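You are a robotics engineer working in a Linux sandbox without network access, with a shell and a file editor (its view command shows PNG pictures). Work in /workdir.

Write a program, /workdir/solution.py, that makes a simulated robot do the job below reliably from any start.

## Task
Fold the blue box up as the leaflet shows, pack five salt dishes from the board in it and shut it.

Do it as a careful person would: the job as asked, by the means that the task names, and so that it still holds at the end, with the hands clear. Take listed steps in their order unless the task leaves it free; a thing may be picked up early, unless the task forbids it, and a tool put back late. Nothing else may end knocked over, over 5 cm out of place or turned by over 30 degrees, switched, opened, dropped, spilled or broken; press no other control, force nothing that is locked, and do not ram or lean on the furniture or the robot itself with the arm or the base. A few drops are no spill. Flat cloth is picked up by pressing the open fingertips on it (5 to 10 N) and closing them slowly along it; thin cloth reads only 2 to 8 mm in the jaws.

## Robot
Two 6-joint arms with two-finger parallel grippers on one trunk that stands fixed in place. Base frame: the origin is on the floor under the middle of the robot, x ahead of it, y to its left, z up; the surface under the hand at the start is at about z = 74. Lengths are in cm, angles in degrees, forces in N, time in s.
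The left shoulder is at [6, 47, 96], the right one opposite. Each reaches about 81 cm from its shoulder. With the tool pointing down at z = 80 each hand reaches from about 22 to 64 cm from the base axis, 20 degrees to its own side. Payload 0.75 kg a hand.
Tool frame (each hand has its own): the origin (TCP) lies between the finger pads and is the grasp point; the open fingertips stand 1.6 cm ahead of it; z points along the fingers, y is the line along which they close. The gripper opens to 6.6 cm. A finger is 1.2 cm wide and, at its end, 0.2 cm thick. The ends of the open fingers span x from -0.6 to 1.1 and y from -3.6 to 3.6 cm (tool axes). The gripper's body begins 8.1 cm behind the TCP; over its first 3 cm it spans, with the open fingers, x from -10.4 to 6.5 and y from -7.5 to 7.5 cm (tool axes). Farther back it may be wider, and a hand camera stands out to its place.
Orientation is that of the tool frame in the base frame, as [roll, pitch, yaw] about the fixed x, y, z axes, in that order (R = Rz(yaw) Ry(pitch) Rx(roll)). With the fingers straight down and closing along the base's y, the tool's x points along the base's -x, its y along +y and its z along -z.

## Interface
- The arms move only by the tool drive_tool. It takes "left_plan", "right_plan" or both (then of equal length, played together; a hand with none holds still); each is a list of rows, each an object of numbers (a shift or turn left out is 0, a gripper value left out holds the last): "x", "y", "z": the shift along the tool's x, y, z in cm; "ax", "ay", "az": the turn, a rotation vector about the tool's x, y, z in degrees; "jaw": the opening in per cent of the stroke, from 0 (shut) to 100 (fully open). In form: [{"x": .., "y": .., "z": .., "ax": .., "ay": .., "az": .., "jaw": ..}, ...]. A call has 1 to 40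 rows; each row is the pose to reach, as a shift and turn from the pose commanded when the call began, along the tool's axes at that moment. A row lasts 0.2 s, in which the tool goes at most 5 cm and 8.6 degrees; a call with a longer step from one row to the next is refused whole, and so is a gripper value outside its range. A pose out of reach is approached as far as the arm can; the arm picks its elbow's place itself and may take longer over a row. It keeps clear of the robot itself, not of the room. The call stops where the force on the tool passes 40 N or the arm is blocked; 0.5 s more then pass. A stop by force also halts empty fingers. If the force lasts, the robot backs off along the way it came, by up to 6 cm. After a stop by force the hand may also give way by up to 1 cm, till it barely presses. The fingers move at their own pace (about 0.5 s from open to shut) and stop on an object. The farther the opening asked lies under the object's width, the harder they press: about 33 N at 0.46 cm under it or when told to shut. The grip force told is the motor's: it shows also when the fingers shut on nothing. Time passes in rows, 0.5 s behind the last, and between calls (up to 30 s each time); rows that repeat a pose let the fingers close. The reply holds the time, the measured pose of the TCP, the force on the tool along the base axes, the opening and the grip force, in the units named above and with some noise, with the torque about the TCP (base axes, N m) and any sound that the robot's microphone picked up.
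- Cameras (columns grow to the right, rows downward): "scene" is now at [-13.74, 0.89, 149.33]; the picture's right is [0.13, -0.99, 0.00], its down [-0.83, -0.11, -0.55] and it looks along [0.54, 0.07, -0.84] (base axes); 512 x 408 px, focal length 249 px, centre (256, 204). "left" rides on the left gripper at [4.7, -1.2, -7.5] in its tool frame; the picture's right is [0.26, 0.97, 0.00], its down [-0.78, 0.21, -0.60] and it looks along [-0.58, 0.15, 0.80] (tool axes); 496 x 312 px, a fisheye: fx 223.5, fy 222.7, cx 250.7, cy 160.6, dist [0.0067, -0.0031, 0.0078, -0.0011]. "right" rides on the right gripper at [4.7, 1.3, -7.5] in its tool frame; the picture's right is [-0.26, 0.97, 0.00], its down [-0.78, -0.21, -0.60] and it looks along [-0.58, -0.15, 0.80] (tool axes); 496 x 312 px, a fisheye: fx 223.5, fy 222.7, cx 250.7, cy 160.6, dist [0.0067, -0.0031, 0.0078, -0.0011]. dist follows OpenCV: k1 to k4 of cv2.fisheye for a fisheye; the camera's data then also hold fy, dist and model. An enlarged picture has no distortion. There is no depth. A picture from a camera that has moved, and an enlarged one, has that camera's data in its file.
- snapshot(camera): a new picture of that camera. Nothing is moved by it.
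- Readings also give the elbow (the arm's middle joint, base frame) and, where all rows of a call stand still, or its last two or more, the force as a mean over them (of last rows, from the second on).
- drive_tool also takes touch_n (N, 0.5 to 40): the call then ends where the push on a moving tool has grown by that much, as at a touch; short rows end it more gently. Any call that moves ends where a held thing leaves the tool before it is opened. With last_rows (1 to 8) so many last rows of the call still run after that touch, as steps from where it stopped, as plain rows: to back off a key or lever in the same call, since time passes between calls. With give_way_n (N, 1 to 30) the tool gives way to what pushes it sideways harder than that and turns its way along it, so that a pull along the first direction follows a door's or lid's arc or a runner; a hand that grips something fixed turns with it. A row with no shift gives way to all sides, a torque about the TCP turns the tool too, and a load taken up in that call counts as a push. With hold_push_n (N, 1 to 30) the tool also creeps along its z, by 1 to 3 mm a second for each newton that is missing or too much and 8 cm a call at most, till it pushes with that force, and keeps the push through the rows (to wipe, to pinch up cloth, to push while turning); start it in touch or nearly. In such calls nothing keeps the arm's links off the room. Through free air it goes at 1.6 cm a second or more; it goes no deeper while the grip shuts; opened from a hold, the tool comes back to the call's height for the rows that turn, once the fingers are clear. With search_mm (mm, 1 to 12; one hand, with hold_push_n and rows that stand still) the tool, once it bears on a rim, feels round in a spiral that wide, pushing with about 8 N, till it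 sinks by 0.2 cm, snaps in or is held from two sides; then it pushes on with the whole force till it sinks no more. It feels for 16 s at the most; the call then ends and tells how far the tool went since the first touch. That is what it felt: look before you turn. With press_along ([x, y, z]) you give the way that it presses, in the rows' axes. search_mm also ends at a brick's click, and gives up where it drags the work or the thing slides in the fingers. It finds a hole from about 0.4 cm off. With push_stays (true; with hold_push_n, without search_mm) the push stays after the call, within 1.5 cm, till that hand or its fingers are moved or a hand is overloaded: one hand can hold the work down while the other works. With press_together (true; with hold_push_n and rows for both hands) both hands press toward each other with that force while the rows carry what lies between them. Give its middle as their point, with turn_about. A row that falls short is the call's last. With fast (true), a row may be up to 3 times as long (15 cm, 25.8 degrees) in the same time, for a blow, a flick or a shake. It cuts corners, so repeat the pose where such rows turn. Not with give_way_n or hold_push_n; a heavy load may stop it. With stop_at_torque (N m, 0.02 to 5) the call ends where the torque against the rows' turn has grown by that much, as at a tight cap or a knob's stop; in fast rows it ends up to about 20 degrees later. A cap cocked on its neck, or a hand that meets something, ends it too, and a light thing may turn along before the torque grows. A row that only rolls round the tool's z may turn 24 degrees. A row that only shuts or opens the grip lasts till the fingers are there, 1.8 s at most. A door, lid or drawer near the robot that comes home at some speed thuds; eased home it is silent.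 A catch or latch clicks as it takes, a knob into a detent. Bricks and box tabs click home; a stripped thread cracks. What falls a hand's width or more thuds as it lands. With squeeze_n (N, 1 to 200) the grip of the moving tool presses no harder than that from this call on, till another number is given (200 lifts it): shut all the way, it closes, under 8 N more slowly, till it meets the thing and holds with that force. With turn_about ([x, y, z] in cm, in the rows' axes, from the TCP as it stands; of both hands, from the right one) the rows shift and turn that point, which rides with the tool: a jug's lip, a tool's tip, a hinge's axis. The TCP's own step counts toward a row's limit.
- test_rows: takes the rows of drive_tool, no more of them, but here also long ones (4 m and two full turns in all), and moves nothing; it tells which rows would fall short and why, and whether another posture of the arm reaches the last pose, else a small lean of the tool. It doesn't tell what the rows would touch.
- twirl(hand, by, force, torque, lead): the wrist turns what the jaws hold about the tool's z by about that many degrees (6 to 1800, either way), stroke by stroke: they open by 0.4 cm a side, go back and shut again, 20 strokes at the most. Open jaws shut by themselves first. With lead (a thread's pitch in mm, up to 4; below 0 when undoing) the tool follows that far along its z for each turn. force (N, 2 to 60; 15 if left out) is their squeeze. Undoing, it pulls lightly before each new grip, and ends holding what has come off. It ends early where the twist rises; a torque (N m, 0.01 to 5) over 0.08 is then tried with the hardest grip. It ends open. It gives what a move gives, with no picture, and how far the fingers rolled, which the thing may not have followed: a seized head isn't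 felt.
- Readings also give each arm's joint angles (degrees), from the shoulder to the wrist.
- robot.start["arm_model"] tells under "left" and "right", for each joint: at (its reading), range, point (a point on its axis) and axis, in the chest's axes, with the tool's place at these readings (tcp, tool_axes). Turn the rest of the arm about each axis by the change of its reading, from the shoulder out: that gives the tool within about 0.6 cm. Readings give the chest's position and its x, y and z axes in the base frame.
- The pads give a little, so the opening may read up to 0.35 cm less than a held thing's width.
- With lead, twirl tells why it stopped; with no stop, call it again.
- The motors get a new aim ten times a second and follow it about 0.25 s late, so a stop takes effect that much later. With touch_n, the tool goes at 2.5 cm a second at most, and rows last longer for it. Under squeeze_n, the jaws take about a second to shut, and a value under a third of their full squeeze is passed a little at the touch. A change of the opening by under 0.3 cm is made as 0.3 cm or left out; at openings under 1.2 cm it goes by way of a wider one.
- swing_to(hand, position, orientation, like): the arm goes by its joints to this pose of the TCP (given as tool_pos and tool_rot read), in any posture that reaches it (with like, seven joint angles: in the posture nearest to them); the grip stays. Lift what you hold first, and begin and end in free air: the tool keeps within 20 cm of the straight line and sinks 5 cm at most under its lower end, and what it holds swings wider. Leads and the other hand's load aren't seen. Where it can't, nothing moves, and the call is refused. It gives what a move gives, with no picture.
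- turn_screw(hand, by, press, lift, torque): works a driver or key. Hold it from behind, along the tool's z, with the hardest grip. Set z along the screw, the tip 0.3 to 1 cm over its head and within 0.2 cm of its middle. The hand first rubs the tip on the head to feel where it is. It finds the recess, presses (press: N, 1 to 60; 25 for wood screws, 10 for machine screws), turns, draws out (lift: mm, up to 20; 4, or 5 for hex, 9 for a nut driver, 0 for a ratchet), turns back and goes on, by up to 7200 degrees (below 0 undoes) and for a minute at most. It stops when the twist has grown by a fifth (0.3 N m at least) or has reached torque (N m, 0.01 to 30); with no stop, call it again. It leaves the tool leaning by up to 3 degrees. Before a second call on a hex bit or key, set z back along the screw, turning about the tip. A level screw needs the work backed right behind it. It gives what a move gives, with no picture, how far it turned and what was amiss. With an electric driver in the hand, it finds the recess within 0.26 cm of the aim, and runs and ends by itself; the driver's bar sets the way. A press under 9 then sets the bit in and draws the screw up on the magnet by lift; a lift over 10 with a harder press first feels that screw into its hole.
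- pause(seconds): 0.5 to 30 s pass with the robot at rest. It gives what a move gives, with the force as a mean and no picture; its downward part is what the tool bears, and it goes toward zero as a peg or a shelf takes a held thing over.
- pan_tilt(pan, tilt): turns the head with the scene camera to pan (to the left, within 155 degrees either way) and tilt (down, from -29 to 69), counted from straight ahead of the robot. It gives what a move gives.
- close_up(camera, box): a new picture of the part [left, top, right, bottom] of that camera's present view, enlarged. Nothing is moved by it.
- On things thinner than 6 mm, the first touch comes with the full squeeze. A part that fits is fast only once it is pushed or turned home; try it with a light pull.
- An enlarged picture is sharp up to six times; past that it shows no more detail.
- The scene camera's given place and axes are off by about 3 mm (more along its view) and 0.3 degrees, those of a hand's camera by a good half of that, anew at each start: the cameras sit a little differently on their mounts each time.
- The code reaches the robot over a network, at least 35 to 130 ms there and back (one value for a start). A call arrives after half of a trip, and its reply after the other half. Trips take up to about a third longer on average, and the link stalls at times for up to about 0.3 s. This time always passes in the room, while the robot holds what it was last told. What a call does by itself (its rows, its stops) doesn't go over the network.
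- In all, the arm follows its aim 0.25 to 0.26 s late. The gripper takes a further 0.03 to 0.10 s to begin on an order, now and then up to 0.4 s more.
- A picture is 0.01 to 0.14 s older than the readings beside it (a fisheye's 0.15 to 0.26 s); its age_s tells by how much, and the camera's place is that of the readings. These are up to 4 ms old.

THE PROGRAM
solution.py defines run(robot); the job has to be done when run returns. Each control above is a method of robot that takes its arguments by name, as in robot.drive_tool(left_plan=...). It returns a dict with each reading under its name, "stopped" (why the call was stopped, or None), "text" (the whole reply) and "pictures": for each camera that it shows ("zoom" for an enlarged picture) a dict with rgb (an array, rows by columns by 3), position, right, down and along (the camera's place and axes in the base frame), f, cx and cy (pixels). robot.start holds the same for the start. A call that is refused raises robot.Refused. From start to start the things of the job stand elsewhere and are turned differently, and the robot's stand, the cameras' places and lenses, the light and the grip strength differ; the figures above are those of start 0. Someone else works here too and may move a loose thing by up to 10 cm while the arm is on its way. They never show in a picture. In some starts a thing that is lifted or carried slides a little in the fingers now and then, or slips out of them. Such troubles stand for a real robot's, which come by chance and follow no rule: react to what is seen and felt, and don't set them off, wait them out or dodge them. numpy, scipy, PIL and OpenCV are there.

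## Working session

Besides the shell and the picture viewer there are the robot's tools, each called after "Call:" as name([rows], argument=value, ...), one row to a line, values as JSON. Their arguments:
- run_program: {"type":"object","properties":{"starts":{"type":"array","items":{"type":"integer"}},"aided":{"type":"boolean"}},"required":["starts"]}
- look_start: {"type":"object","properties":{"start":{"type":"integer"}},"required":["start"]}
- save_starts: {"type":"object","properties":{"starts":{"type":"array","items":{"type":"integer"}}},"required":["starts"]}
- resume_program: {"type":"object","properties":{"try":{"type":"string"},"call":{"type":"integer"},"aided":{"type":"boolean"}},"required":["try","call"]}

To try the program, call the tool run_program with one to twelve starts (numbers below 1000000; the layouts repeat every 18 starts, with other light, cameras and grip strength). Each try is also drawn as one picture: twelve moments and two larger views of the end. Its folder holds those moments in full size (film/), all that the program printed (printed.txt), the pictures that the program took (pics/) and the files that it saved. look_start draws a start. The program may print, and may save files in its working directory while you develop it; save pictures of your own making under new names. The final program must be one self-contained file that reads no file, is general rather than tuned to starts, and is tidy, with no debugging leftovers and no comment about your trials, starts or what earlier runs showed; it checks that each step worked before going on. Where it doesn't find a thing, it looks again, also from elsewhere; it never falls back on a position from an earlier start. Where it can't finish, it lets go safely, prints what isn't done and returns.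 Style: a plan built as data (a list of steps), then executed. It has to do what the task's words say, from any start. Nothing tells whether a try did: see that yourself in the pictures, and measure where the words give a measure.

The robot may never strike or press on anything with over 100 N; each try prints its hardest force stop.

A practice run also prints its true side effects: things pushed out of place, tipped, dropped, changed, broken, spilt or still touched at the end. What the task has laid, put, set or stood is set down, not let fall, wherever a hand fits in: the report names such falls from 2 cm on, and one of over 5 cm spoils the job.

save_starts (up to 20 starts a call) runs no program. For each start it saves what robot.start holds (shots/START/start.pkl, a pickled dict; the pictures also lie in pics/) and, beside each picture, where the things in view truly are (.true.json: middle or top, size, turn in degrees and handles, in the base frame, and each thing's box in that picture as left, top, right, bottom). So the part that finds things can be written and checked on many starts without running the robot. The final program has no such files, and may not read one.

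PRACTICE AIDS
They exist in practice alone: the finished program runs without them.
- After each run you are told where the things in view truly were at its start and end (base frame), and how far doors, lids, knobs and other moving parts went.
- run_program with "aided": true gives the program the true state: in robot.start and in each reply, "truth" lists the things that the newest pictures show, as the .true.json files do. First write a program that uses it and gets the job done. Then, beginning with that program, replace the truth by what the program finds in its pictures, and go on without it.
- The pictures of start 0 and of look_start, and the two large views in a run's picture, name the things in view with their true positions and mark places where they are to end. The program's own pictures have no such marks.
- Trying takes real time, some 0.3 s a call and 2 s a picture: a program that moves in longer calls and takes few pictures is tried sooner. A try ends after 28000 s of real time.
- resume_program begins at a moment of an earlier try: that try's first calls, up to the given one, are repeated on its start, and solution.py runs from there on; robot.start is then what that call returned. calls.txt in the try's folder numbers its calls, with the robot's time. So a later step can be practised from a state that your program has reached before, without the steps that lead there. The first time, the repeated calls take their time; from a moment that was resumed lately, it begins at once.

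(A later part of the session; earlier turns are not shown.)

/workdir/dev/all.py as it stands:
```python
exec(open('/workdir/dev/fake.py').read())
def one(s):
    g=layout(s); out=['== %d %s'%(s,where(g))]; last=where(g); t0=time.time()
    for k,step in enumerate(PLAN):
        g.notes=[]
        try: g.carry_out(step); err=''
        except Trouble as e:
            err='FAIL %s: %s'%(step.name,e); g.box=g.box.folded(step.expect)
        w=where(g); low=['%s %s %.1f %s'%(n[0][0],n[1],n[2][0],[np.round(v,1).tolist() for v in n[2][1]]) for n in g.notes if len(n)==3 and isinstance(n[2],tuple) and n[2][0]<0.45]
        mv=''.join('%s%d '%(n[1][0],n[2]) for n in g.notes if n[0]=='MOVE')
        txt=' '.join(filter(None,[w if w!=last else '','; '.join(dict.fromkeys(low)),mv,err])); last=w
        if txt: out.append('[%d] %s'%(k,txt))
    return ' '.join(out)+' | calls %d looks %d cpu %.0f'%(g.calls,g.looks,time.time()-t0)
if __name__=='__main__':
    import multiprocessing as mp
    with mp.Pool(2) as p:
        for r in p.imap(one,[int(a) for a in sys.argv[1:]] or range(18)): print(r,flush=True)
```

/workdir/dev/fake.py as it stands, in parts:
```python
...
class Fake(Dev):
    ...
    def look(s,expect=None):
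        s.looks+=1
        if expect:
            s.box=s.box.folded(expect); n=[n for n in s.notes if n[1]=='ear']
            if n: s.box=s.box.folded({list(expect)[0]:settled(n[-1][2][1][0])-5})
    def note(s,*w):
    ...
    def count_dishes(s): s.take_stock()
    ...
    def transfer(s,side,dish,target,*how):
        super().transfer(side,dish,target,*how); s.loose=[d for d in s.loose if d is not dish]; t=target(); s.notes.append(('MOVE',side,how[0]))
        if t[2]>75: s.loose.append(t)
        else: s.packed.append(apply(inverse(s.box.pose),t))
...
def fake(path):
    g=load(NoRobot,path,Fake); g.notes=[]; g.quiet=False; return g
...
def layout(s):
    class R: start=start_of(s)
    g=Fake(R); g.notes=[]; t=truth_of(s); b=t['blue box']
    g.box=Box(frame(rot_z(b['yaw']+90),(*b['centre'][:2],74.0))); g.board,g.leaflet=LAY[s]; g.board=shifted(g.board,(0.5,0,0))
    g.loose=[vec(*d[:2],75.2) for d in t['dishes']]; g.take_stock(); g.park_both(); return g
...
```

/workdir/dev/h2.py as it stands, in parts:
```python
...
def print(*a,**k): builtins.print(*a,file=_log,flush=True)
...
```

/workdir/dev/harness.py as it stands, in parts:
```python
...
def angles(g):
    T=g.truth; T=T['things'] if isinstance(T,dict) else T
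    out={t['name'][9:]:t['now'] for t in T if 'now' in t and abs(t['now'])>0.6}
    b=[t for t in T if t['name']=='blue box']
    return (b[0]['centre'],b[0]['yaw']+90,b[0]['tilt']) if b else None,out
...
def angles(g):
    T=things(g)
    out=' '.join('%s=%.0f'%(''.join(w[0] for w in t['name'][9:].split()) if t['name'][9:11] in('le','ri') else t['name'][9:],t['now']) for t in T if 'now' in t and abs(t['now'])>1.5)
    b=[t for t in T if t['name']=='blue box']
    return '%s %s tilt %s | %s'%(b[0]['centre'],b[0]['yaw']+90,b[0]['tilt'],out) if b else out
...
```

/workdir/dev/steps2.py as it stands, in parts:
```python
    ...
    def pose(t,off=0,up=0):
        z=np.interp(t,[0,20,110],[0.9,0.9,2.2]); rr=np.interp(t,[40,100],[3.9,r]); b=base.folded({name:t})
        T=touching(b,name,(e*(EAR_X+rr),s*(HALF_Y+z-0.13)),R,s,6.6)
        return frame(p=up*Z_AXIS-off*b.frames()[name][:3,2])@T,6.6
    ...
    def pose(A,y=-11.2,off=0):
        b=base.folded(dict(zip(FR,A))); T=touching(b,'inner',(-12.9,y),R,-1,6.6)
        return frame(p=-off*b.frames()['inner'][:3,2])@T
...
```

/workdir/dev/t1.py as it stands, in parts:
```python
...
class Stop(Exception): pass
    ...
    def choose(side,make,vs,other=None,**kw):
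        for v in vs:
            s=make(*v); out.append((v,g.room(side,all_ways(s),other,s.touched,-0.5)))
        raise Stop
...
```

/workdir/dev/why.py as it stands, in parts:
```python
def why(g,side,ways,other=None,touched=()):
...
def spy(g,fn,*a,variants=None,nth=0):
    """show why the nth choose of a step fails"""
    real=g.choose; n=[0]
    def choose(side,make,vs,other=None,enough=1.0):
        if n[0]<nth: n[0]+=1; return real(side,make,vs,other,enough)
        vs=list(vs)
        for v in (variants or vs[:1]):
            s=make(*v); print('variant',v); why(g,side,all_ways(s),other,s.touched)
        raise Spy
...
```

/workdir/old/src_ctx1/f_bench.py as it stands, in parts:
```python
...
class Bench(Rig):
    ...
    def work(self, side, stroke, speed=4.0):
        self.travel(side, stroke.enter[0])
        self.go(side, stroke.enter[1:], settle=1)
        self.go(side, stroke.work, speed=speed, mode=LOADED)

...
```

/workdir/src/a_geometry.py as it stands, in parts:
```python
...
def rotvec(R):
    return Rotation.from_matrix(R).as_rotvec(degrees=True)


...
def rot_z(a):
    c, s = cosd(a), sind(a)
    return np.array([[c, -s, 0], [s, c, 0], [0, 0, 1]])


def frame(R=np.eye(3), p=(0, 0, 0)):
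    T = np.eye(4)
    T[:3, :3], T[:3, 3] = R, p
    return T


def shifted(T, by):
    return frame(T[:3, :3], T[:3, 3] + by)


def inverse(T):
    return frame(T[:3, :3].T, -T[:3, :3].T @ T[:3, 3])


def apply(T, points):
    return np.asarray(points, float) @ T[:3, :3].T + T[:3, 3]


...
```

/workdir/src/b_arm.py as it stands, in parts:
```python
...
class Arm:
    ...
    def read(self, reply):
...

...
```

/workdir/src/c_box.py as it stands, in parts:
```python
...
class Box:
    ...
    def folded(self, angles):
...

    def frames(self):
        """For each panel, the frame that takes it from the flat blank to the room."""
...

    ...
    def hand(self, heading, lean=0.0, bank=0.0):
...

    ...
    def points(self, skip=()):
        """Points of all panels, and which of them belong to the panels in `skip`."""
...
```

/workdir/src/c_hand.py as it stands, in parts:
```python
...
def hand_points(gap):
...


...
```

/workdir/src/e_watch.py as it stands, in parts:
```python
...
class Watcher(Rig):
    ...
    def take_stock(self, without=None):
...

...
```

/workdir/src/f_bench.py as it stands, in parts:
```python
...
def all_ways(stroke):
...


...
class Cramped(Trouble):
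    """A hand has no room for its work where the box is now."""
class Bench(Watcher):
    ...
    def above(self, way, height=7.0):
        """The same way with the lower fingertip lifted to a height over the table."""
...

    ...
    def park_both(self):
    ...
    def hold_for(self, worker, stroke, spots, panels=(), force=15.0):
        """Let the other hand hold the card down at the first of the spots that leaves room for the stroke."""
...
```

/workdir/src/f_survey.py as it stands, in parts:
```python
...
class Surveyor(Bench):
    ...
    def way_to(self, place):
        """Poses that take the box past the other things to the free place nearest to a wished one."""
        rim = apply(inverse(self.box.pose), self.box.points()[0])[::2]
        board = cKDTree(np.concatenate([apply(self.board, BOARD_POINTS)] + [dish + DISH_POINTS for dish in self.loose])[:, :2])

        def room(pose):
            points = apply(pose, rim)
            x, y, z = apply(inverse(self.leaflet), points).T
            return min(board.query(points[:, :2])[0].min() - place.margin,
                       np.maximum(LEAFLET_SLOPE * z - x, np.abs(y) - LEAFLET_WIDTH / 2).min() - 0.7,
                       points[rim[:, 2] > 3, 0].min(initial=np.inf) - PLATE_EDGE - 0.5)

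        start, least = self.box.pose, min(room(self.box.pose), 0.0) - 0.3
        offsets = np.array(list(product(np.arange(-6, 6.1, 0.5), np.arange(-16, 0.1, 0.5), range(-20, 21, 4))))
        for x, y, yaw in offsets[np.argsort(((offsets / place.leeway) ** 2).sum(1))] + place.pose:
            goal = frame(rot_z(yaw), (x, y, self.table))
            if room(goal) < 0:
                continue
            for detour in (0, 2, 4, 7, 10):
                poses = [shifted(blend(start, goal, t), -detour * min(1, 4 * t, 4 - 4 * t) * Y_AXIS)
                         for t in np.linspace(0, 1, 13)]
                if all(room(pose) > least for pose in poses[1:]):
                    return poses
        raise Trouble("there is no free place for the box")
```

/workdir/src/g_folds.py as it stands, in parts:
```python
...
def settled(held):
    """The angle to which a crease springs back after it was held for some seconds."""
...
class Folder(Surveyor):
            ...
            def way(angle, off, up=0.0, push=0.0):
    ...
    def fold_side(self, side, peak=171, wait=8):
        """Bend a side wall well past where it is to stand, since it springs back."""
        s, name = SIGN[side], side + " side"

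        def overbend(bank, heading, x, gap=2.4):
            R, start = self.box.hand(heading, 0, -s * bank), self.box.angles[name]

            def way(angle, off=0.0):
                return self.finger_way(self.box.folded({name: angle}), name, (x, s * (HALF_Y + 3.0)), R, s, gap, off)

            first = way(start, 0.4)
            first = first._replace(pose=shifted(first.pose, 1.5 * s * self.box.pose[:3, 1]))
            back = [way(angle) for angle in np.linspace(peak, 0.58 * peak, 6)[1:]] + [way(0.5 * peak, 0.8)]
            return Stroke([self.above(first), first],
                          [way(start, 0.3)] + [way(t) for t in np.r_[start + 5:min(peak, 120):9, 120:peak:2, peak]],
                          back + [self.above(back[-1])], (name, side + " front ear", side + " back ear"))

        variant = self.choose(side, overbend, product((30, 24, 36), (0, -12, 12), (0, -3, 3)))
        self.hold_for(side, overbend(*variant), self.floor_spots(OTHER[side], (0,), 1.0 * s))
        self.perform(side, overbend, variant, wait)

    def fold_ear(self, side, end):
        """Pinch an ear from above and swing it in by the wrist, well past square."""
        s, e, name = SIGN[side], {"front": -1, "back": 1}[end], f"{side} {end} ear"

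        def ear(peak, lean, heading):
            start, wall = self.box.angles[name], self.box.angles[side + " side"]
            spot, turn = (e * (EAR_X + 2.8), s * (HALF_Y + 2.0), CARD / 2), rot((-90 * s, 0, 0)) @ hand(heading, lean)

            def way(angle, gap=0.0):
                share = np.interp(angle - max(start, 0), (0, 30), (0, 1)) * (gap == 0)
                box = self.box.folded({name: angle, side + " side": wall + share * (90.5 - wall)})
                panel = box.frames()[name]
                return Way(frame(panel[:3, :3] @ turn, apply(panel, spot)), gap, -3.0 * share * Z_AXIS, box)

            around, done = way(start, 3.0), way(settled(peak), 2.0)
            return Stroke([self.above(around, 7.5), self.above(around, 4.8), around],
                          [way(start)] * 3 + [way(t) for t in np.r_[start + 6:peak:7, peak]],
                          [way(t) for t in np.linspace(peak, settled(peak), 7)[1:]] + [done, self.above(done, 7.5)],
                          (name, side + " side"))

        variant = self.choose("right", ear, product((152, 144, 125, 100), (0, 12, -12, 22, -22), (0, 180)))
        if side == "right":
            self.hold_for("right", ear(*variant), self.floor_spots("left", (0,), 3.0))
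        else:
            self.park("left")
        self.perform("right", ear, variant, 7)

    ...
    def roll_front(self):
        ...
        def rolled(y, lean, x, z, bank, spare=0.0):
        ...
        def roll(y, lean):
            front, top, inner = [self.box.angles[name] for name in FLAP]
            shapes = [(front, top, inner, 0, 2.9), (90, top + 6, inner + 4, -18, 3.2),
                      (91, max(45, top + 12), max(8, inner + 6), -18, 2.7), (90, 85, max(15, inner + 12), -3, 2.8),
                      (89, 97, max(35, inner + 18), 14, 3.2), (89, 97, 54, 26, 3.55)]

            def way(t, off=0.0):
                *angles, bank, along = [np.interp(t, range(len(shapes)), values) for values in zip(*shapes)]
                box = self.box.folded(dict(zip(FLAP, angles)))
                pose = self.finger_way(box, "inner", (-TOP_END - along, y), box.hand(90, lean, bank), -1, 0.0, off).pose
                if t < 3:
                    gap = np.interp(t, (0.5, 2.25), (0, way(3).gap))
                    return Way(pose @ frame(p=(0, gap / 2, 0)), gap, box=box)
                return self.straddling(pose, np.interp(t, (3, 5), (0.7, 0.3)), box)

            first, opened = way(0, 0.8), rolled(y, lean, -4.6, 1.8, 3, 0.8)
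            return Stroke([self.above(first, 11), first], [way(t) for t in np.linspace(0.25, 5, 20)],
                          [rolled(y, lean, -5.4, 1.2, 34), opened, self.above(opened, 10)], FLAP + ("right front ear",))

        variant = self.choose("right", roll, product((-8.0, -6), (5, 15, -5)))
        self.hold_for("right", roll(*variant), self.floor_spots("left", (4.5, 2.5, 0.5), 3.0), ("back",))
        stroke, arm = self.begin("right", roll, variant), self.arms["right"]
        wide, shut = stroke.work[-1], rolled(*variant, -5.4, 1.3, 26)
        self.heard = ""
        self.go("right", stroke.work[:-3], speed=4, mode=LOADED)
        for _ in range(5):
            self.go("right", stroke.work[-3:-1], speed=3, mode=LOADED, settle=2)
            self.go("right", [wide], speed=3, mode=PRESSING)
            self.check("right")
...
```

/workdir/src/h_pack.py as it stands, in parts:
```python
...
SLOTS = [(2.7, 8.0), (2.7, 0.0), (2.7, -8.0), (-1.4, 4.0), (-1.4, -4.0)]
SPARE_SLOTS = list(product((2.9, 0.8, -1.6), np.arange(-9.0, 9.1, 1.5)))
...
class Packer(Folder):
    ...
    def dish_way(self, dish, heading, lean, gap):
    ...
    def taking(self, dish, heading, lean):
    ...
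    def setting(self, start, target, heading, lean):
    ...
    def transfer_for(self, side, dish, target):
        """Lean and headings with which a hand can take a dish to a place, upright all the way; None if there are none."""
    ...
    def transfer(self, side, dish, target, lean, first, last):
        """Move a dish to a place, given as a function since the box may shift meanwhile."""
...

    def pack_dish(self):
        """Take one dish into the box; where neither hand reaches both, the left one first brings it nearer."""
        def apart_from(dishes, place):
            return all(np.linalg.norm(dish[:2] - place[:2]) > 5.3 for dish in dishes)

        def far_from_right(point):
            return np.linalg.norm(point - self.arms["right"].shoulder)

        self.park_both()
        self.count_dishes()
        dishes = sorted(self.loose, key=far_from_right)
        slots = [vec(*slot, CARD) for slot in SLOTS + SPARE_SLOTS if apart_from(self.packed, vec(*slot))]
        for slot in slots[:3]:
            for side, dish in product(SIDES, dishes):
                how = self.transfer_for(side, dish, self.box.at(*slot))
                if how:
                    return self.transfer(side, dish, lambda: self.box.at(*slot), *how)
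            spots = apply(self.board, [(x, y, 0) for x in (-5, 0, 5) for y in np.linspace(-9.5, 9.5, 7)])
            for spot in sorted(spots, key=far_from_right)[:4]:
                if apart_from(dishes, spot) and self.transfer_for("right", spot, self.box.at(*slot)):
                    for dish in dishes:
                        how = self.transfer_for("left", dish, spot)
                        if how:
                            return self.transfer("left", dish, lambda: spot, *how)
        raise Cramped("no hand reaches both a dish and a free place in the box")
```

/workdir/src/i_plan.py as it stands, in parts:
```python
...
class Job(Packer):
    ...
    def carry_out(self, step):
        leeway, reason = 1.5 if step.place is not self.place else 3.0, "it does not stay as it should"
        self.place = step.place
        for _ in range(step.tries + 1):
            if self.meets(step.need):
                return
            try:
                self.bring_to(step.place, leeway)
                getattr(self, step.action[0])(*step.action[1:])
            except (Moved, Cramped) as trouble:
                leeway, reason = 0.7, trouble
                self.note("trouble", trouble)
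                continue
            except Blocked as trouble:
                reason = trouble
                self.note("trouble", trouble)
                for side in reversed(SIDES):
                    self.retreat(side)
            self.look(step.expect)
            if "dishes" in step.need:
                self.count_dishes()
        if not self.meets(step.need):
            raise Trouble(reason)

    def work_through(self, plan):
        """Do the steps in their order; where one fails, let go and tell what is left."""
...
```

```bash
cd /workdir; python3 - <<'EOF'
p='/workdir/src/g_folds.py'; s=open(p).read()
s=s.replace('''        variant = self.choose("right", ear, product((152, 144, 125, 100), (0, 12, -12, 22, -22), (0, 180)))
''','''        peaks = (152, 144) if self.box.angles[name] > 40 else (152, 144, 125, 100)
        variant = self.choose("right", ear, product(peaks, (0, -12, 12), (0, 180)), enough=0.65)
''')
open(p,'w').write(s)
p='/workdir/dev/fake.py'; s=open(p).read()
s=s.replace("settled(n[-1][2][1][0])-5","settled(n[-1][2][1][0])-2")
open(p,'w').write(s)
EOF
export OMP_NUM_THREADS=1 OPENBLAS_NUM_THREADS=1; time python3 dev/all.py
```

```text
== 0 (29.3 -13.0 -12) [0] (35.0 -17.0 2) [9] (35.3 -15.0 8) [15] (35.5 -13.5 -88) [18] r26  [19] r34  [20] l34  [21] l34  [22] l26  | calls 256 looks 72 cpu 12
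== 1 (31.0 -17.6 9) [0] (35.0 -17.0 2) [9] (35.8 -15.0 8) [15] (35.5 -13.5 -88) [18] r26  [19] r34  [20] l34  [21] l put 0.4 [-80.4] l34  [22] l26  | calls 258 looks 72 cpu 12
== 2 (36.1 -12.8 14) [0] (35.0 -17.0 2) [9] (35.8 -15.0 8) [15] (35.5 -13.5 -88) [18] r41  [19] l0 r34  [20] l34  [21] l34  [22] l26  | calls 267 looks 74 cpu 12
== 3 (32.8 -27.5 19) [0] (34.5 -21.0 -6) [9] (36.3 -20.0 -4) [11] l holder 0.3 [3.5, [4.5, 9.0], -25, 36] [15] (35.5 -13.5 -88) [18] r14  [19] r14  [20] l34  [21] l34  [22] l26  | calls 252 looks 71 cpu 18
== 4 (42.7 -26.0 13) [0] (33.5 -22.5 -10) [4] l holder 0.4 [6.6, [0.0, 6.5], -25, 36] [7] (35.0 -19.0 -14) [9] (35.8 -22.5 0) [10] l holder 0.2 [3.5, [0.5, 9.0], -25, 30] [11] l holder 0.1 [6.6, [4.5, 9.0], -25, 36] [15] (35.5 -13.5 -88) [18] r26  [19] r26  [20] l34  [21] l34  [22] r34  | calls 272 looks 76 cpu 20
== 5 (34.4 -12.7 21) [0] (35.0 -17.0 2) [9] (35.8 -15.0 8) [15] (35.5 -13.5 -88) [18] r34  [19] l0 r26  [20] l34  [21] l34  [22] l26  | calls 267 looks 74 cpu 13
== 6 (30.4 -13.4 -2) [0] (35.0 -17.0 2) [9] (35.8 -16.5 8) [15] (35.5 -13.5 -88) [18] r34  [19] l0 r26  [20] l34  [21] l34  [22] l26  | calls 265 looks 74 cpu 11
== 7 (38.5 -24.3 -15) [0] (34.0 -19.5 -2) [9] (35.8 -18.0 4) l pin 0.4 [[-7.3, 4.0], 0, 24, 0] [15] (35.5 -13.5 -88) [18] r14  [19] r34  [20] l34  [21] l34  [22] l26  | calls 253 looks 71 cpu 11
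== 8 (35.4 -13.8 4) [0] (35.0 -17.0 2) [9] (35.8 -15.0 8) [15] (35.5 -13.5 -88) [18] r take 0.4 [67.1] r34  [19] l0 r34  [20] l34  [21] l0 l34  [22] l26  | calls 277 looks 76 cpu 13
== 9 (32.1 -18.4 -25) [0] (34.5 -19.0 2) [9] (35.8 -20.0 8) l pin 0.3 [[-7.3, 11.0], 0, 36, -12] [15] (35.5 -13.5 -88) [18] r26  [19] r34  [20] l34  [21] l34  [22] l26  | calls 253 looks 71 cpu 12
== 10 (33.1 -27.0 -20) [0] (34.0 -24.5 -2) [4] (35.0 -21.5 -14) l holder 0.4 [6.6, [0.0, 6.5], -25, 36] [5] l holder 0.4 [3.5, [0.0, 6.0], 25, 42] [6] l holder 0.4 [3.5, [0.0, 6.0], 25, 42]; l holder 0.4 [3.5, [0.0, 6.0], -25, 42] [9] (34.8 -22.0 -4) [10] l holder 0.3 [6.6, [4.5, 9.0], -25, 36] [11] r roll -0.3 [-6, -5]; l holder 0.2 [3.5, [4.5, 9.0], -25, 36] [15] (35.5 -14.5 -88) [18] r0  [19] r26  [20] l34  [21] l34  [22] l26  | calls 268 looks 74 cpu 23
== 11 (37.2 -20.8 -8) [0] (35.0 -17.0 2) [9] (35.8 -17.0 8) l pin 0.3 [[-7.3, 1.0], -25, 24, 12] [15] (35.5 -13.5 -88) [18] r26  [19] r34  [20] l34  [21] l put 0.4 [-80.4] l34  [22] l26  | calls 256 looks 72 cpu 12
== 12 (34.4 -23.1 -29) [0] (35.0 -20.0 2) [3] l overbend -0.1 [36, 12, -3] [9] l pin 0.3 [[-7.3, 11.0], 25, 24, -12] [11] r roll 0.3 [-8.0, 5] [15] (35.5 -13.5 -88) [18] r14  [19] r26  [20] l34  [21] l34  [22] l26  | calls 243 looks 67 cpu 12
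== 13 (32.9 -14.4 28) [0] (35.0 -17.0 2) [9] (34.8 -15.0 4) [11] r roll 0.3 [-8.0, 5] [15] (35.5 -13.5 -88) [18] l0 r34  [19] l0 r34  [20] l34  [21] l34  [22] l26  | calls 274 looks 76 cpu 13
== 14 (39.1 -23.1 -7) [0] (35.0 -19.0 -2) [9] (35.8 -20.0 4) l pin 0.3 [[-7.3, 11.0], 25, 24, -12] [15] (35.5 -13.5 -88) [18] r26  [19] r34  [20] l34  [21] l34  [22] l26  | calls 252 looks 71 cpu 11
== 15 (37.0 -18.2 -15) [0] (35.0 -17.5 2) [9] (35.8 -15.0 8) [15] (35.5 -13.5 -88) [18] r26  [19] r26  [20] l34  [21] l34  [22] l26  | calls 257 looks 72 cpu 12
== 16 (32.9 -14.2 -13) [0] (33.5 -17.0 -6) [9] (33.3 -15.0 -4) l pin 0.3 [[-7.3, 11.0], 0, 36, -12] [10] r under_flap 0.4 [-11.5, 40, 25, -24] [11] FAIL roll the inner wall into its slots: the right hand has no room for its work [14] (35.8 -15.0 8) [15] (35.5 -13.5 -88) [18] r34  [19] r41  [20] l34  [21] l34  [22] l26  | calls 243 looks 69 cpu 15
== 17 (32.8 -13.0 -15) [0] (35.0 -17.0 2) [9] (35.8 -15.0 8) [15] (35.5 -13.5 -88) [18] l take 0.4 [-78.3] l34  [19] l take 0.4 [-78.3] l34  [20] l take 0.4 [-78.3] l26  [21] FAIL pack dish 4: no hand reaches both a dish and a free place in the box [22] FAIL pack dish 5: no hand reaches both a dish and a free place in the box | calls 240 looks 68 cpu 22
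real	2m17.963s
user	4m15.118s
sys	0m0.205s
```

```bash
cd /workdir; sed -i 's/def choose(side,make,vs,other=None,enough=1.0):/def choose(side,make,vs,other=None,enough=1.0,least=-0.3):/; s/real(side,make,vs,other,enough)/real(side,make,vs,other,enough,least)/' dev/why.py; cat >> dev/fake.py <<'EOF'
def state(k):
    A={}
    for st in PLAN[:k]: A.update(st.expect)
    return A
def at(s,k,x,y,yaw):
    g=layout(s); g.box=Box(frame(rot_z(yaw),(x,y,74))).folded(state(k)); return g
EOF
cat > dev/t1.py <<'EOF'
exec(open('/workdir/dev/fake.py').read())
g=at(16,11,33.3,-15,-4); spy(g,g.roll_front,variants=[(-8,5),(-6,-5),(-8,15)])
print('12'); g=at(12,3,35,-20,2); spy(g,g.fold_side,'left',variants=[(36,12,-3),(30,0,0)])
EOF
python3 dev/t1.py
```

```text
variant (-8, 5)
0 [ 61.  -4. 135.   3.  44. -27.] {'plate': 1.0}
1 [ 61.  10. 139.   5.  27. -29.] {'plate': -1.4}
2 [ 59.   6. 137.  -4.  31. -23.] {'plate': 0.9}
variant (-6, -5)
0 [ 66.   5. 124.  -2.  56. -19.] {'plate': 1.0}
1 [ 66.  17. 127.  -3.  41. -18.] {'plate': -1.3}
2 [ 64.  13. 126.  -9.  44. -16.] {'plate': 1.0}
variant (-8, 15)
0 [ 57.  -8. 142.  13.  34. -39.] {'plate': 0.9}
1 [ 57.   7. 146.  28.  15. -55.] {'plate': -1.9}
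2 [ 55.   2. 144.  11.  19. -40.] {'plate': 0.6}
8 [ 54.   4. 143. -36.  13.   4.] {'ease': 0.8}
9 [ 54.   6. 143. -39.  12.   8.] {'ease': 0.5, 'plate': 1.0}
10 [ 51.   7. 141. -17.  12. -17.] {'ease': 0.5}
11 [ 48.   8. 140.   3.  14. -39.] {'ease': 1.0}
12
variant (36, 12, -3)
1 [59. 41. 97. 55. 12. 22.] {'ease': 0.5, 'things': -0.1}
2 [60. 43. 94. 47. 13. 31.] {'ease': 0.7, 'things': 0.2}
3 [60. 42. 93. 44. 14. 34.] {'ease': 0.9, 'things': 0.8}
variant (30, 0, 0)
1 [54. 45. 85. 35. 29. 28.] {'things': -0.3}
2 [55. 47. 81. 32. 30. 32.] {'things': 0.2}
3 [55. 47. 80. 32. 31. 33.] {'things': 0.8}
```

```bash
cd /workdir; cat > dev/t1.py <<'EOF'
exec(open('/workdir/dev/fake.py').read())
def grab(g,fn,*a):
    out=[]
    def choose(side,make,vs,*k,**kw): out.append(make); raise Spy
    g.choose=choose
    try: fn(*a)
    except Spy: pass
    del g.choose; return out[0]
g=at(16,11,33.3,-15,-4); m=grab(g,g.roll_front); s=m(-8,5)
for w in s.enter+s.work[:9]: print(apply(inverse(g.box.pose),w.pose[:3,3]),round(w.gap,1),'edge',apply(inverse(g.box.pose)@w.box.frames()['inner'],(-INNER_END,0,0)),[round(w.box.angles[n]) for n in FLAP])
print('12'); g=at(12,3,35,-20,2); spy(g,g.fold_side,'left',variants=[(24,0,0),(24,12,-3),(24,-12,3),(30,-25,0)]); print(g.board[:3,3],rotvec(g.board[:3,:3]),np.array(g.loose))
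EOF
python3 dev/t1.py
```

```text
[-13.82  -8.    11.  ] 0.0 edge [-11.75  -0.     6.16] [48, 0, 0]
[-13.82  -8.     3.26] 0.0 edge [-11.75  -0.     6.16] [48, 0, 0]
[-11.21  -8.     5.94] 0.0 edge [-10.41  -0.     7.18] [58, 2, 1]
[-9.37 -8.    7.11] 0.0 edge [-8.89 -0.    7.89] [69, 3, 2]
[-7.85 -7.99  7.65] 0.6 edge [-7.25 -0.    8.28] [80, 4, 3]
[-6.36 -7.98  7.71] 1.2 edge [-5.57 -0.    8.33] [90, 6, 4]
[-5.96 -7.98  7.36] 1.8 edge [-4.77 -0.    8.15] [90, 16, 5]
[-5.63 -7.97  6.9 ] 2.4 edge [-4.01 -0.    7.82] [90, 26, 6]
[-5.41 -7.96  6.34] 3.0 edge [-3.33 -0.    7.35] [91, 35, 7]
[-5.29 -7.95  5.72] 3.6 edge [-2.74 -0.    6.77] [91, 45, 8]
[-5.23 -7.95  5.23] 4.2 edge [-2.3   0.    6.07] [91, 55, 10]
12
variant (24, 0, 0)
1 [56. 47. 79. 22. 35. 42.] {'things': -0.2}
2 [57. 49. 75. 21. 37. 44.] {'things': 0.8}
variant (24, 12, -3)
1 [60. 43. 87. 14. 28. 63.] {'things': -0.3}
2 [61. 45. 82. 12. 30. 66.] {'things': 0.6}
3 [61. 45. 82. 12. 30. 66.] {'things': 0.9}
variant (24, -12, 3)
1 [51. 52. 70. 25. 45. 26.] {'things': -0.4}
2 [52. 54. 65. 24. 47. 28.] {'things': 0.6}
3 [53. 54. 64. 24. 48. 29.] {'things': 0.9}
13 [55. 60. 46. 20. 58. 37.] {'ease': 0.9}
14 [55. 61. 45. 20. 58. 37.] {'ease': 0.8}
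15 [55. 61. 45. 20. 58. 37.] {'ease': 0.7}
16 [55. 62. 44. 20. 58. 37.] {'ease': 0.7}
17 [55. 62. 44. 20. 59. 37.] {'ease': 0.6}
18 [55. 62. 43. 20. 59. 37.] {'ease': 0.5}
19 [55. 62. 43. 19. 59. 38.] {'ease': 0.5}
20 [55. 63. 42. 19. 59. 38.] {'ease': 0.4}
21 [55. 63. 42. 19. 59. 38.] {'ease': 0.4}
22 [55. 63. 41. 19. 59. 38.] {'ease': 0.3}
23 [56. 64. 41. 19. 60. 38.] {'ease': 0.3}
24 [56. 64. 40. 19. 60. 38.] {'ease': 0.2}
25 [56. 64. 40. 19. 60. 38.] {'ease': 0.2}
26 [56. 65. 39. 19. 60. 38.] {'ease': 0.1}
27 [56. 65. 39. 19. 60. 38.] {'ease': 0.1}
28 [56. 65. 38. 19. 60. 39.] {'ease': 0.1}
29 [56. 66. 38. 19. 60. 39.] {'ease': 0.0}
30 [56. 66. 37. 19. 60. 39.] {'ease': -0.0}
31 [56. 66. 37. 19. 61. 39.] {'ease': -0.1}
32 [56. 66. 37. 19. 61. 39.] {'ease': -0.1}
33 [56. 67. 36. 19. 61. 39.] {'ease': -0.1}
34 [56. 67. 36. 19. 61. 39.] {'ease': -0.1}
35 [56. 67. 36. 19. 61. 39.] {'ease': -0.2}
36 [56. 67. 35. 19. 61. 39.] {'ease': -0.2}
37 [56. 68. 35. 19. 61. 39.] {'ease': -0.2}
38 [56. 68. 35. 19. 61. 39.] {'ease': -0.2}
39 [56. 68. 35. 19. 61. 39.] {'ease': -0.3}
40 [56. 68. 35. 19. 61. 39.] {'ease': -0.3}
41 [56. 66. 37. 19. 61. 39.] {'ease': -0.1}
42 [56. 64. 40. 19. 60. 38.] {'ease': 0.2}
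43 [55. 62. 43. 20. 59. 37.] {'ease': 0.5}
44 [55. 60. 47. 20. 57. 36.] {'ease': 1.0}
variant (30, -25, 0)
1 [51. 50. 75. 37. 47.  4.] {'things': -0.3}
2 [52. 52. 70. 36. 48.  7.] {'things': 0.4}
3 [52. 52. 69. 36. 48.  7.] {'things': 0.6}
30 [55. 62. 47. 30. 58. 19.] {'ease': 1.0}
31 [56. 62. 47. 30. 58. 19.] {'ease': 1.0}
32 [56. 62. 46. 30. 58. 19.] {'ease': 0.9}
33 [56. 63. 46. 30. 58. 19.] {'ease': 0.9}
34 [56. 63. 46. 30. 58. 19.] {'ease': 0.9}
35 [56. 63. 46. 30. 58. 19.] {'ease': 0.8}
36 [56. 63. 45. 30. 58. 19.] {'ease': 0.8}
37 [56. 64. 45. 30. 58. 19.] {'ease': 0.8}
38 [56. 64. 45. 30. 58. 19.] {'ease': 0.8}
39 [56. 64. 45. 30. 58. 19.] {'ease': 0.7}
40 [56. 64. 45. 30. 58. 19.] {'ease': 0.7}
41 [56. 63. 46. 30. 58. 19.] {'ease': 0.9}
[41.5  7.  75.2] [ 0.  0. 92.] [[41.2 11.1 75.2]
 [49.2 11.2 75.2]
 [37.3  3.4 75.2]
 [45.3  3.5 75.2]
 [33.2 11.  75.2]]
```

```bash
cd /workdir; python3 - <<'EOF'
p='/workdir/src/g_folds.py'; s=open(p).read()
s=s.replace('''            first, opened = way(0, 0.8), rolled(y, lean, -4.6, 1.8, 3, 0.8)
''','''            first, opened = way(0, 0.8), rolled(y, lean, -4.6, 1.8, 3, 0.8)
            edge = apply(self.box.frames()["inner"], (-INNER_END, y, 0))[2]
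            first = first._replace(pose=shifted(first.pose, max(0.0, edge - 1.4 - first.pose[2, 3]) * Z_AXIS))
''')
s=s.replace("def overbend(bank, heading, x, gap=2.4):","def overbend(out, bank, heading, x, gap=2.4):").replace("shifted(first.pose, 1.5 * s * self.box.pose[:3, 1])","shifted(first.pose, out * s * self.box.pose[:3, 1])")
s=s.replace("product((30, 24, 36), (0, -12, 12), (0, -3, 3)))","product((1.5, 1.05), (30, 24, 36), (0, -12, 12), (0, -3, 3)))")
open(p,'w').write(s)
EOF
cat > dev/t1.py <<'EOF'
exec(open('/workdir/dev/fake.py').read())
g=at(17,18,35.5,-13.5,-88); print(g.board[:3,3],rotvec(g.board[:3,:3]),np.array(g.loose)[:,:2].tolist())
g.loose=[d for d in g.loose if d[0]>56]
for d in g.loose:
  g.take_stock(without=d); b=np.degrees(np.arctan2(d[1]-47,d[0]-6))
  for lean in (0,14,26,34):
    print(d,lean,[round(float(g.room('left',all_ways(g.taking(d,b+t,lean)),None,('floor',))),1) for t in (-75,-50,-25,0,25,50,75)])
why(g,'left',all_ways(g.taking(d,b,34)))
for sl in SLOTS:
  d=g.box.at(*sl,CARD)
  for side in SIDES:
    w=d-g.arms[side].shoulder; b=np.degrees(np.arctan2(w[1],w[0]))
    print(sl,side,[[int(min(9,max(0,10*g.room(side,g.setting(g.dish_way(d,b+t,lean,4),d,b+t,lean).work+g.setting(g.dish_way(d,b+t,lean,4),d,b+t,lean).leave,None,('floor',))))) for t in (-65,-40,-20,0,20,40,65)] for lean in (0,14,26,34,41)])
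EOF
python3 dev/t1.py | sed 's/\([0-9]\), \([0-9]\), \([0-9]\), \([0-9]\), \([0-9]\), \([0-9]\), \([0-9]\)\]/\1\2\3\4\5\6\7]/g'
```

```text
[52.  22.  75.2] [  0.   0. 108.] [[56.8, 19.6], [43.1, 23.4], [58.4, 28.1], [49.2, 17.3], [50.8, 25.8]]
[56.8 19.6 75.2] 0 [0.5, 0.4, 0.4, 0.4, 0.4, 0.4, 0.5]
[56.8 19.6 75.2] 14 [0.7, 0.7, 0.7, 0.8, 0.7, 0.7, 0.7]
[56.8 19.6 75.2] 26 [0.6, 0.7, 0.6, 0.6, 0.7, 0.7, 0.6]
[56.8 19.6 75.2] 34 [0.7, 0.6, 0.6, 0.7, 0.7, 0.6, 0.6]
[58.4 28.1 75.2] 0 [0.9, 0.9, 0.9, 0.9, 0.9, 0.9, 0.9]
[58.4 28.1 75.2] 14 [0.7, 0.7, 0.7, 0.7, 0.7, 0.7, 0.7]
[58.4 28.1 75.2] 26 [0.7, 0.8, 0.7, 0.7, 0.6, 0.6, 0.6]
[58.4 28.1 75.2] 34 [0.6, 0.7, 0.6, 0.1, 0.7, 0.6, 0.6]
1 [20. 35. 97.  0. 14.  0.] {'ease': 0.9}
2 [20. 38. 97.  0. 10.  0.] {'ease': 0.1, 'things': 0.6}
3 [20. 38. 97.  0. 10.  0.] {'ease': 0.1, 'things': 0.6}
(2.7, 8.0) left [[0000000], [0000000], [0000000], [0000000], [0000000]]
(2.7, 8.0) right [[9243799], [9442191], [9530000], [9630000], [8600000]]
(2.7, 0.0) left [[0000000], [0000000], [0000000], [0003000], [0020000]]
(2.7, 0.0) right [[9999999], [9999999], [9950000], [9910000], [9400000]]
(2.7, -8.0) left [[0000000], [0000000], [0002000], [0080000], [0020000]]
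(2.7, -8.0) right [[3699996], [2401090], [0000000], [0000000], [0000000]]
(-1.4, 4.0) left [[0000000], [0000000], [0000000], [0040000], [0000000]]
(-1.4, 4.0) right [[2213999], [0348999], [0255999], [0180999], [0080000]]
(-1.4, -4.0) left [[0000000], [0000000], [0493000], [0170000], [0020000]]
(-1.4, -4.0) right [[3236999], [0359999], [0570899], [0570999], [0000000]]
```

```bash
cd /workdir; python3 - <<'EOF'
p='/workdir/src/h_pack.py'; s=open(p).read()
a=s.index("    def pack_dish(self):")
s=s[:a]+'''    def relay_spots(self):
        """Free places on the board or the table that lie well for both arms, the best first."""
        taken, spots = cKDTree(np.r_[self.box.points()[0], self.loose][:, :2]), []
        for x, y in sorted(product(range(24, 46, 2), range(-4, 20, 2)), key=lambda p: np.hypot(p[0] - 30, 1.5 * p[1] - 3)):
            beyond = (np.abs(apply(inverse(self.board), (x, y, 0))[:2]) - BOARD_SIZE[:2] / 2).max()
            if taken.query((x, y))[0] > 6 and not -2.6 < beyond < 4:
                spots.append(vec(x, y, self.board[2, 3] if beyond < 0 else self.table))
        return spots

    def pack_dish(self):
        """Take one dish into the box; where neither hand reaches both, the left one first brings it nearer."""
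        self.park_both()
        self.count_dishes()
        dishes = sorted(self.loose, key=lambda dish: np.linalg.norm(dish - self.arms["right"].shoulder))
        slots = [vec(*slot, CARD) for slot in SLOTS + SPARE_SLOTS
                 if all(np.linalg.norm(dish[:2] - slot) > 5.0 for dish in self.packed)]
        for slot in slots[:3]:
            for side, dish in product(SIDES, dishes):
                how = self.transfer_for(side, dish, self.box.at(*slot))
                if how:
                    return self.transfer(side, dish, lambda: self.box.at(*slot), *how)
            for spot in self.relay_spots()[:6]:
                if self.transfer_for("right", spot, self.box.at(*slot)):
                    for dish in dishes:
                        how = self.transfer_for("left", dish, spot)
                        if how:
                            return self.transfer("left", dish, lambda: spot, *how)
        raise Cramped("no hand reaches both a dish and a free place in the box")
'''
open(p,'w').write(s)
p='/workdir/dev/fake.py'; s=open(p).read()
s=s.replace("if t[2]>75: s.loose.append(t)","if t[1]>-5: s.loose.append(t)")
open(p,'w').write(s)
EOF
export OMP_NUM_THREADS=1 OPENBLAS_NUM_THREADS=1; time python3 dev/all.py 17 16 10 12 8 13
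```

```text
== 17 (32.8 -13.0 -15) [0] (35.0 -17.0 2) [9] (35.8 -15.0 8) [15] (35.5 -13.5 -88) [18] l take 0.4 [-78.3] l0 r0  [19] l take 0.4 [-78.3] l0 r0  [20] l take 0.4 [-78.3] l34  [21] l34  [22] l26  | calls 276 looks 76 cpu 13
== 16 (32.9 -14.2 -13) [0] (33.5 -17.0 -6) [9] (33.3 -15.0 -4) l pin 0.3 [[-7.3, 11.0], 0, 36, -12] [10] r under_flap 0.4 [-11.5, 40, 25, -24] [11] FAIL roll the inner wall into its slots: the right hand has no room for its work [14] (35.8 -15.0 8) [15] (35.5 -13.5 -88) [18] r34  [19] r41  [20] l34  [21] l34  [22] l26  | calls 243 looks 69 cpu 15
== 10 (33.1 -27.0 -20) [0] (34.0 -24.5 -2) [4] (35.0 -21.5 -14) l holder 0.4 [6.6, [0.0, 6.5], -25, 36] [5] l holder 0.4 [3.5, [0.0, 6.0], 25, 42] [6] l holder 0.4 [3.5, [0.0, 6.0], 25, 42]; l holder 0.4 [3.5, [0.0, 6.0], -25, 42] [9] (34.8 -22.0 -4) [10] l holder 0.3 [6.6, [4.5, 9.0], -25, 36] [11] r roll 0.2 [-6, -5]; l holder 0.2 [3.5, [4.5, 9.0], -25, 36] [15] (35.5 -14.5 -88) [18] r0  [19] r26  [20] l34  [21] l34  [22] l26  | calls 268 looks 74 cpu 24
== 12 (34.4 -23.1 -29) [0] (35.0 -20.0 2) [3] l overbend 0.1 [1.0, 24, 0, -3] [9] l pin 0.3 [[-7.3, 11.0], 25, 24, -12] [15] (35.5 -13.5 -88) [18] r14  [19] r26  [20] l34  [21] l34  [22] l26  | calls 242 looks 67 cpu 14
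== 8 (35.4 -13.8 4) [0] (35.0 -17.0 2) [9] (35.8 -15.0 8) [15] (35.5 -13.5 -88) [18] r take 0.4 [67.1] r34  [19] l0 r0  [20] l34  [21] l0 l34  [22] l26  | calls 276 looks 76 cpu 14
== 13 (32.9 -14.4 28) [0] (35.0 -17.0 2) [9] (34.8 -15.0 4) [15] (35.5 -13.5 -88) [18] l0 r0  [19] l0 r0  [20] l34  [21] l34  [22] l26  | calls 274 looks 76 cpu 13
real	0m50.741s
user	1m32.590s
sys	0m0.155s
```

```bash
cd /workdir; cat >> dev/fake.py <<'EOF'
def grab(g,fn,*a):
    out=[]
    def choose(side,make,vs,*k,**kw): out.append(make); raise Spy
    g.choose=choose
    try: fn(*a)
    except Spy: pass
    del g.choose; return out[0]
EOF
cat > dev/t1.py <<'EOF'
exec(open('/workdir/dev/fake.py').read())
g=at(16,11,33.3,-15,-4); spy(g,g.roll_front,variants=[(-8,5),(-6,-5)]); s=grab(g,g.roll_front)(-8,5); w=s.enter[1]
P=apply(w.pose,hand_points(w.gap)); k=np.maximum(P[:,0]-17.5,P[:,2]-83.3).argmin(); print(w.pose[:3,3],P[k],hand_points(w.gap)[k])
EOF
python3 dev/t1.py
```

```text
variant (-8, 5)
0 [ 61.  -4. 135.   3.  44. -27.] {'plate': 1.0}
1 [ 61.   7. 138.   4.  30. -28.] {'plate': -1.0}
2 [ 59.   6. 137.  -4.  31. -23.] {'plate': 0.9}
variant (-6, -5)
0 [ 66.   5. 124.  -2.  56. -19.] {'plate': 1.0}
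1 [ 66.  14. 127.  -3.  44. -19.] {'plate': -0.9}
2 [ 64.  13. 126.  -9.  44. -16.] {'plate': 1.0}
[ 18.96 -22.02  78.76] [ 16.84 -23.67  83.02] [ 1.42  2.   -4.4 ]
```

```bash
cd /workdir; python3 - <<'EOF'
p='/workdir/src/g_folds.py'; s=open(p).read()
a=s.index("            first, opened = way(0, 0.8)"); b=s.index("            return Stroke([self.above(first, 11), first], [way(t)")
s=s[:a]+'''            edge = apply(inverse(self.box.pose) @ self.box.frames()["inner"], (-INNER_END, y, 0))
            first = Way(frame(self.box.hand(90, lean, 10), self.box.at(*edge - (1.5, 0, 1.4))), 0.0, box=self.box)
            opened = rolled(y, lean, -4.6, 1.8, 3, 0.8)
'''+s[b:]
s=s.replace('product((-8.0, -6), (5, 15, -5)))\n        self.hold_for("right", roll','product((-8.0, -6, -3), (5, 15, -5)))\n        self.hold_for("right", roll')
open(p,'w').write(s)
EOF
export OMP_NUM_THREADS=1 OPENBLAS_NUM_THREADS=1; time python3 dev/all.py 16 10 | cut -c1-700; cat > dev/x1.py <<'EOF'
def job(g):
    try: g.work_through(PLAN)
    except Exception: print(traceback.format_exc()[-900:])
    print('cpu %.0f of %.0f'%(getattr(g,'cpu',0),time.process_time()))
EOF
```

```text
== 16 (32.9 -14.2 -13) [0] (33.5 -17.0 -6) [9] (33.3 -15.0 -4) l pin 0.3 [[-7.3, 11.0], 0, 36, -12] [10] r under_flap 0.4 [-11.5, 40, 25, -24] [11] r roll 0.4 [-3, -5]; l holder -0.2 [3.5, [4.5, 9.0], -25, 42] [14] (35.8 -15.0 8) [15] (35.5 -13.5 -88) [18] r34  [19] r41  [20] l34  [21] l34  [22] l26  | calls 258 looks 72 cpu 17
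== 10 (33.1 -27.0 -20) [0] (34.0 -24.5 -2) [4] (35.0 -21.5 -14) l holder 0.4 [6.6, [0.0, 6.5], -25, 36] [5] l holder 0.4 [3.5, [0.0, 6.0], 25, 42] [6] l holder 0.4 [3.5, [0.0, 6.0], 25, 42]; l holder 0.4 [3.5, [0.0, 6.0], -25, 42] [9] (34.8 -22.0 -4) [10] l holder 0.3 [6.6, [4.5, 9.0], -25, 36] [11] l holder 0.2 [3.5, [4.5, 9.0], -25, 36] [15] (35.5 -14.5 -88) [18] r0  [19] r26  [20] l34  [21] l34  [22] l26  | calls 268 looks 74 cpu 24
real	0m25.223s
user	0m41.538s
sys	0m0.088s
```

```bash
cd /workdir; sed -i 's/np.arange(-16, 0.1, 0.5)/np.arange(-16, 5.1, 0.5)/' src/f_survey.py; sed -i 's/product((-8.0, -6, -3), (5, 15, -5))/product((-8.0, -6), (5, 15, -5))/' src/g_folds.py
export OMP_NUM_THREADS=1 OPENBLAS_NUM_THREADS=1; time python3 dev/all.py 16 13 | cut -c1-500
```

```text
== 16 (32.9 -14.2 -13) [0] (33.0 -16.5 -2) [9] (33.8 -11.0 0) l pin 0.3 [[-7.3, 4.0], -50, 12, 0] [13] (34.8 -14.0 8) [15] (35.5 -13.5 -88) [18] r34  [19] r41  [20] l34  [21] l34  [22] l26  | calls 260 looks 74 cpu 17
== 13 (32.9 -14.4 28) [0] (35.0 -17.0 2) [9] (34.8 -14.0 8) [15] (35.5 -13.5 -88) [18] l0 r0  [19] l0 r0  [20] l34  [21] l34  [22] l26  | calls 274 looks 76 cpu 13
real	0m17.947s
user	0m31.183s
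sys	0m0.103s
```

```bash
cd /workdir; sed -i 's/is not self.place else 3.0/is not self.place else 4.0/' src/i_plan.py
```

```text
(no output)
```

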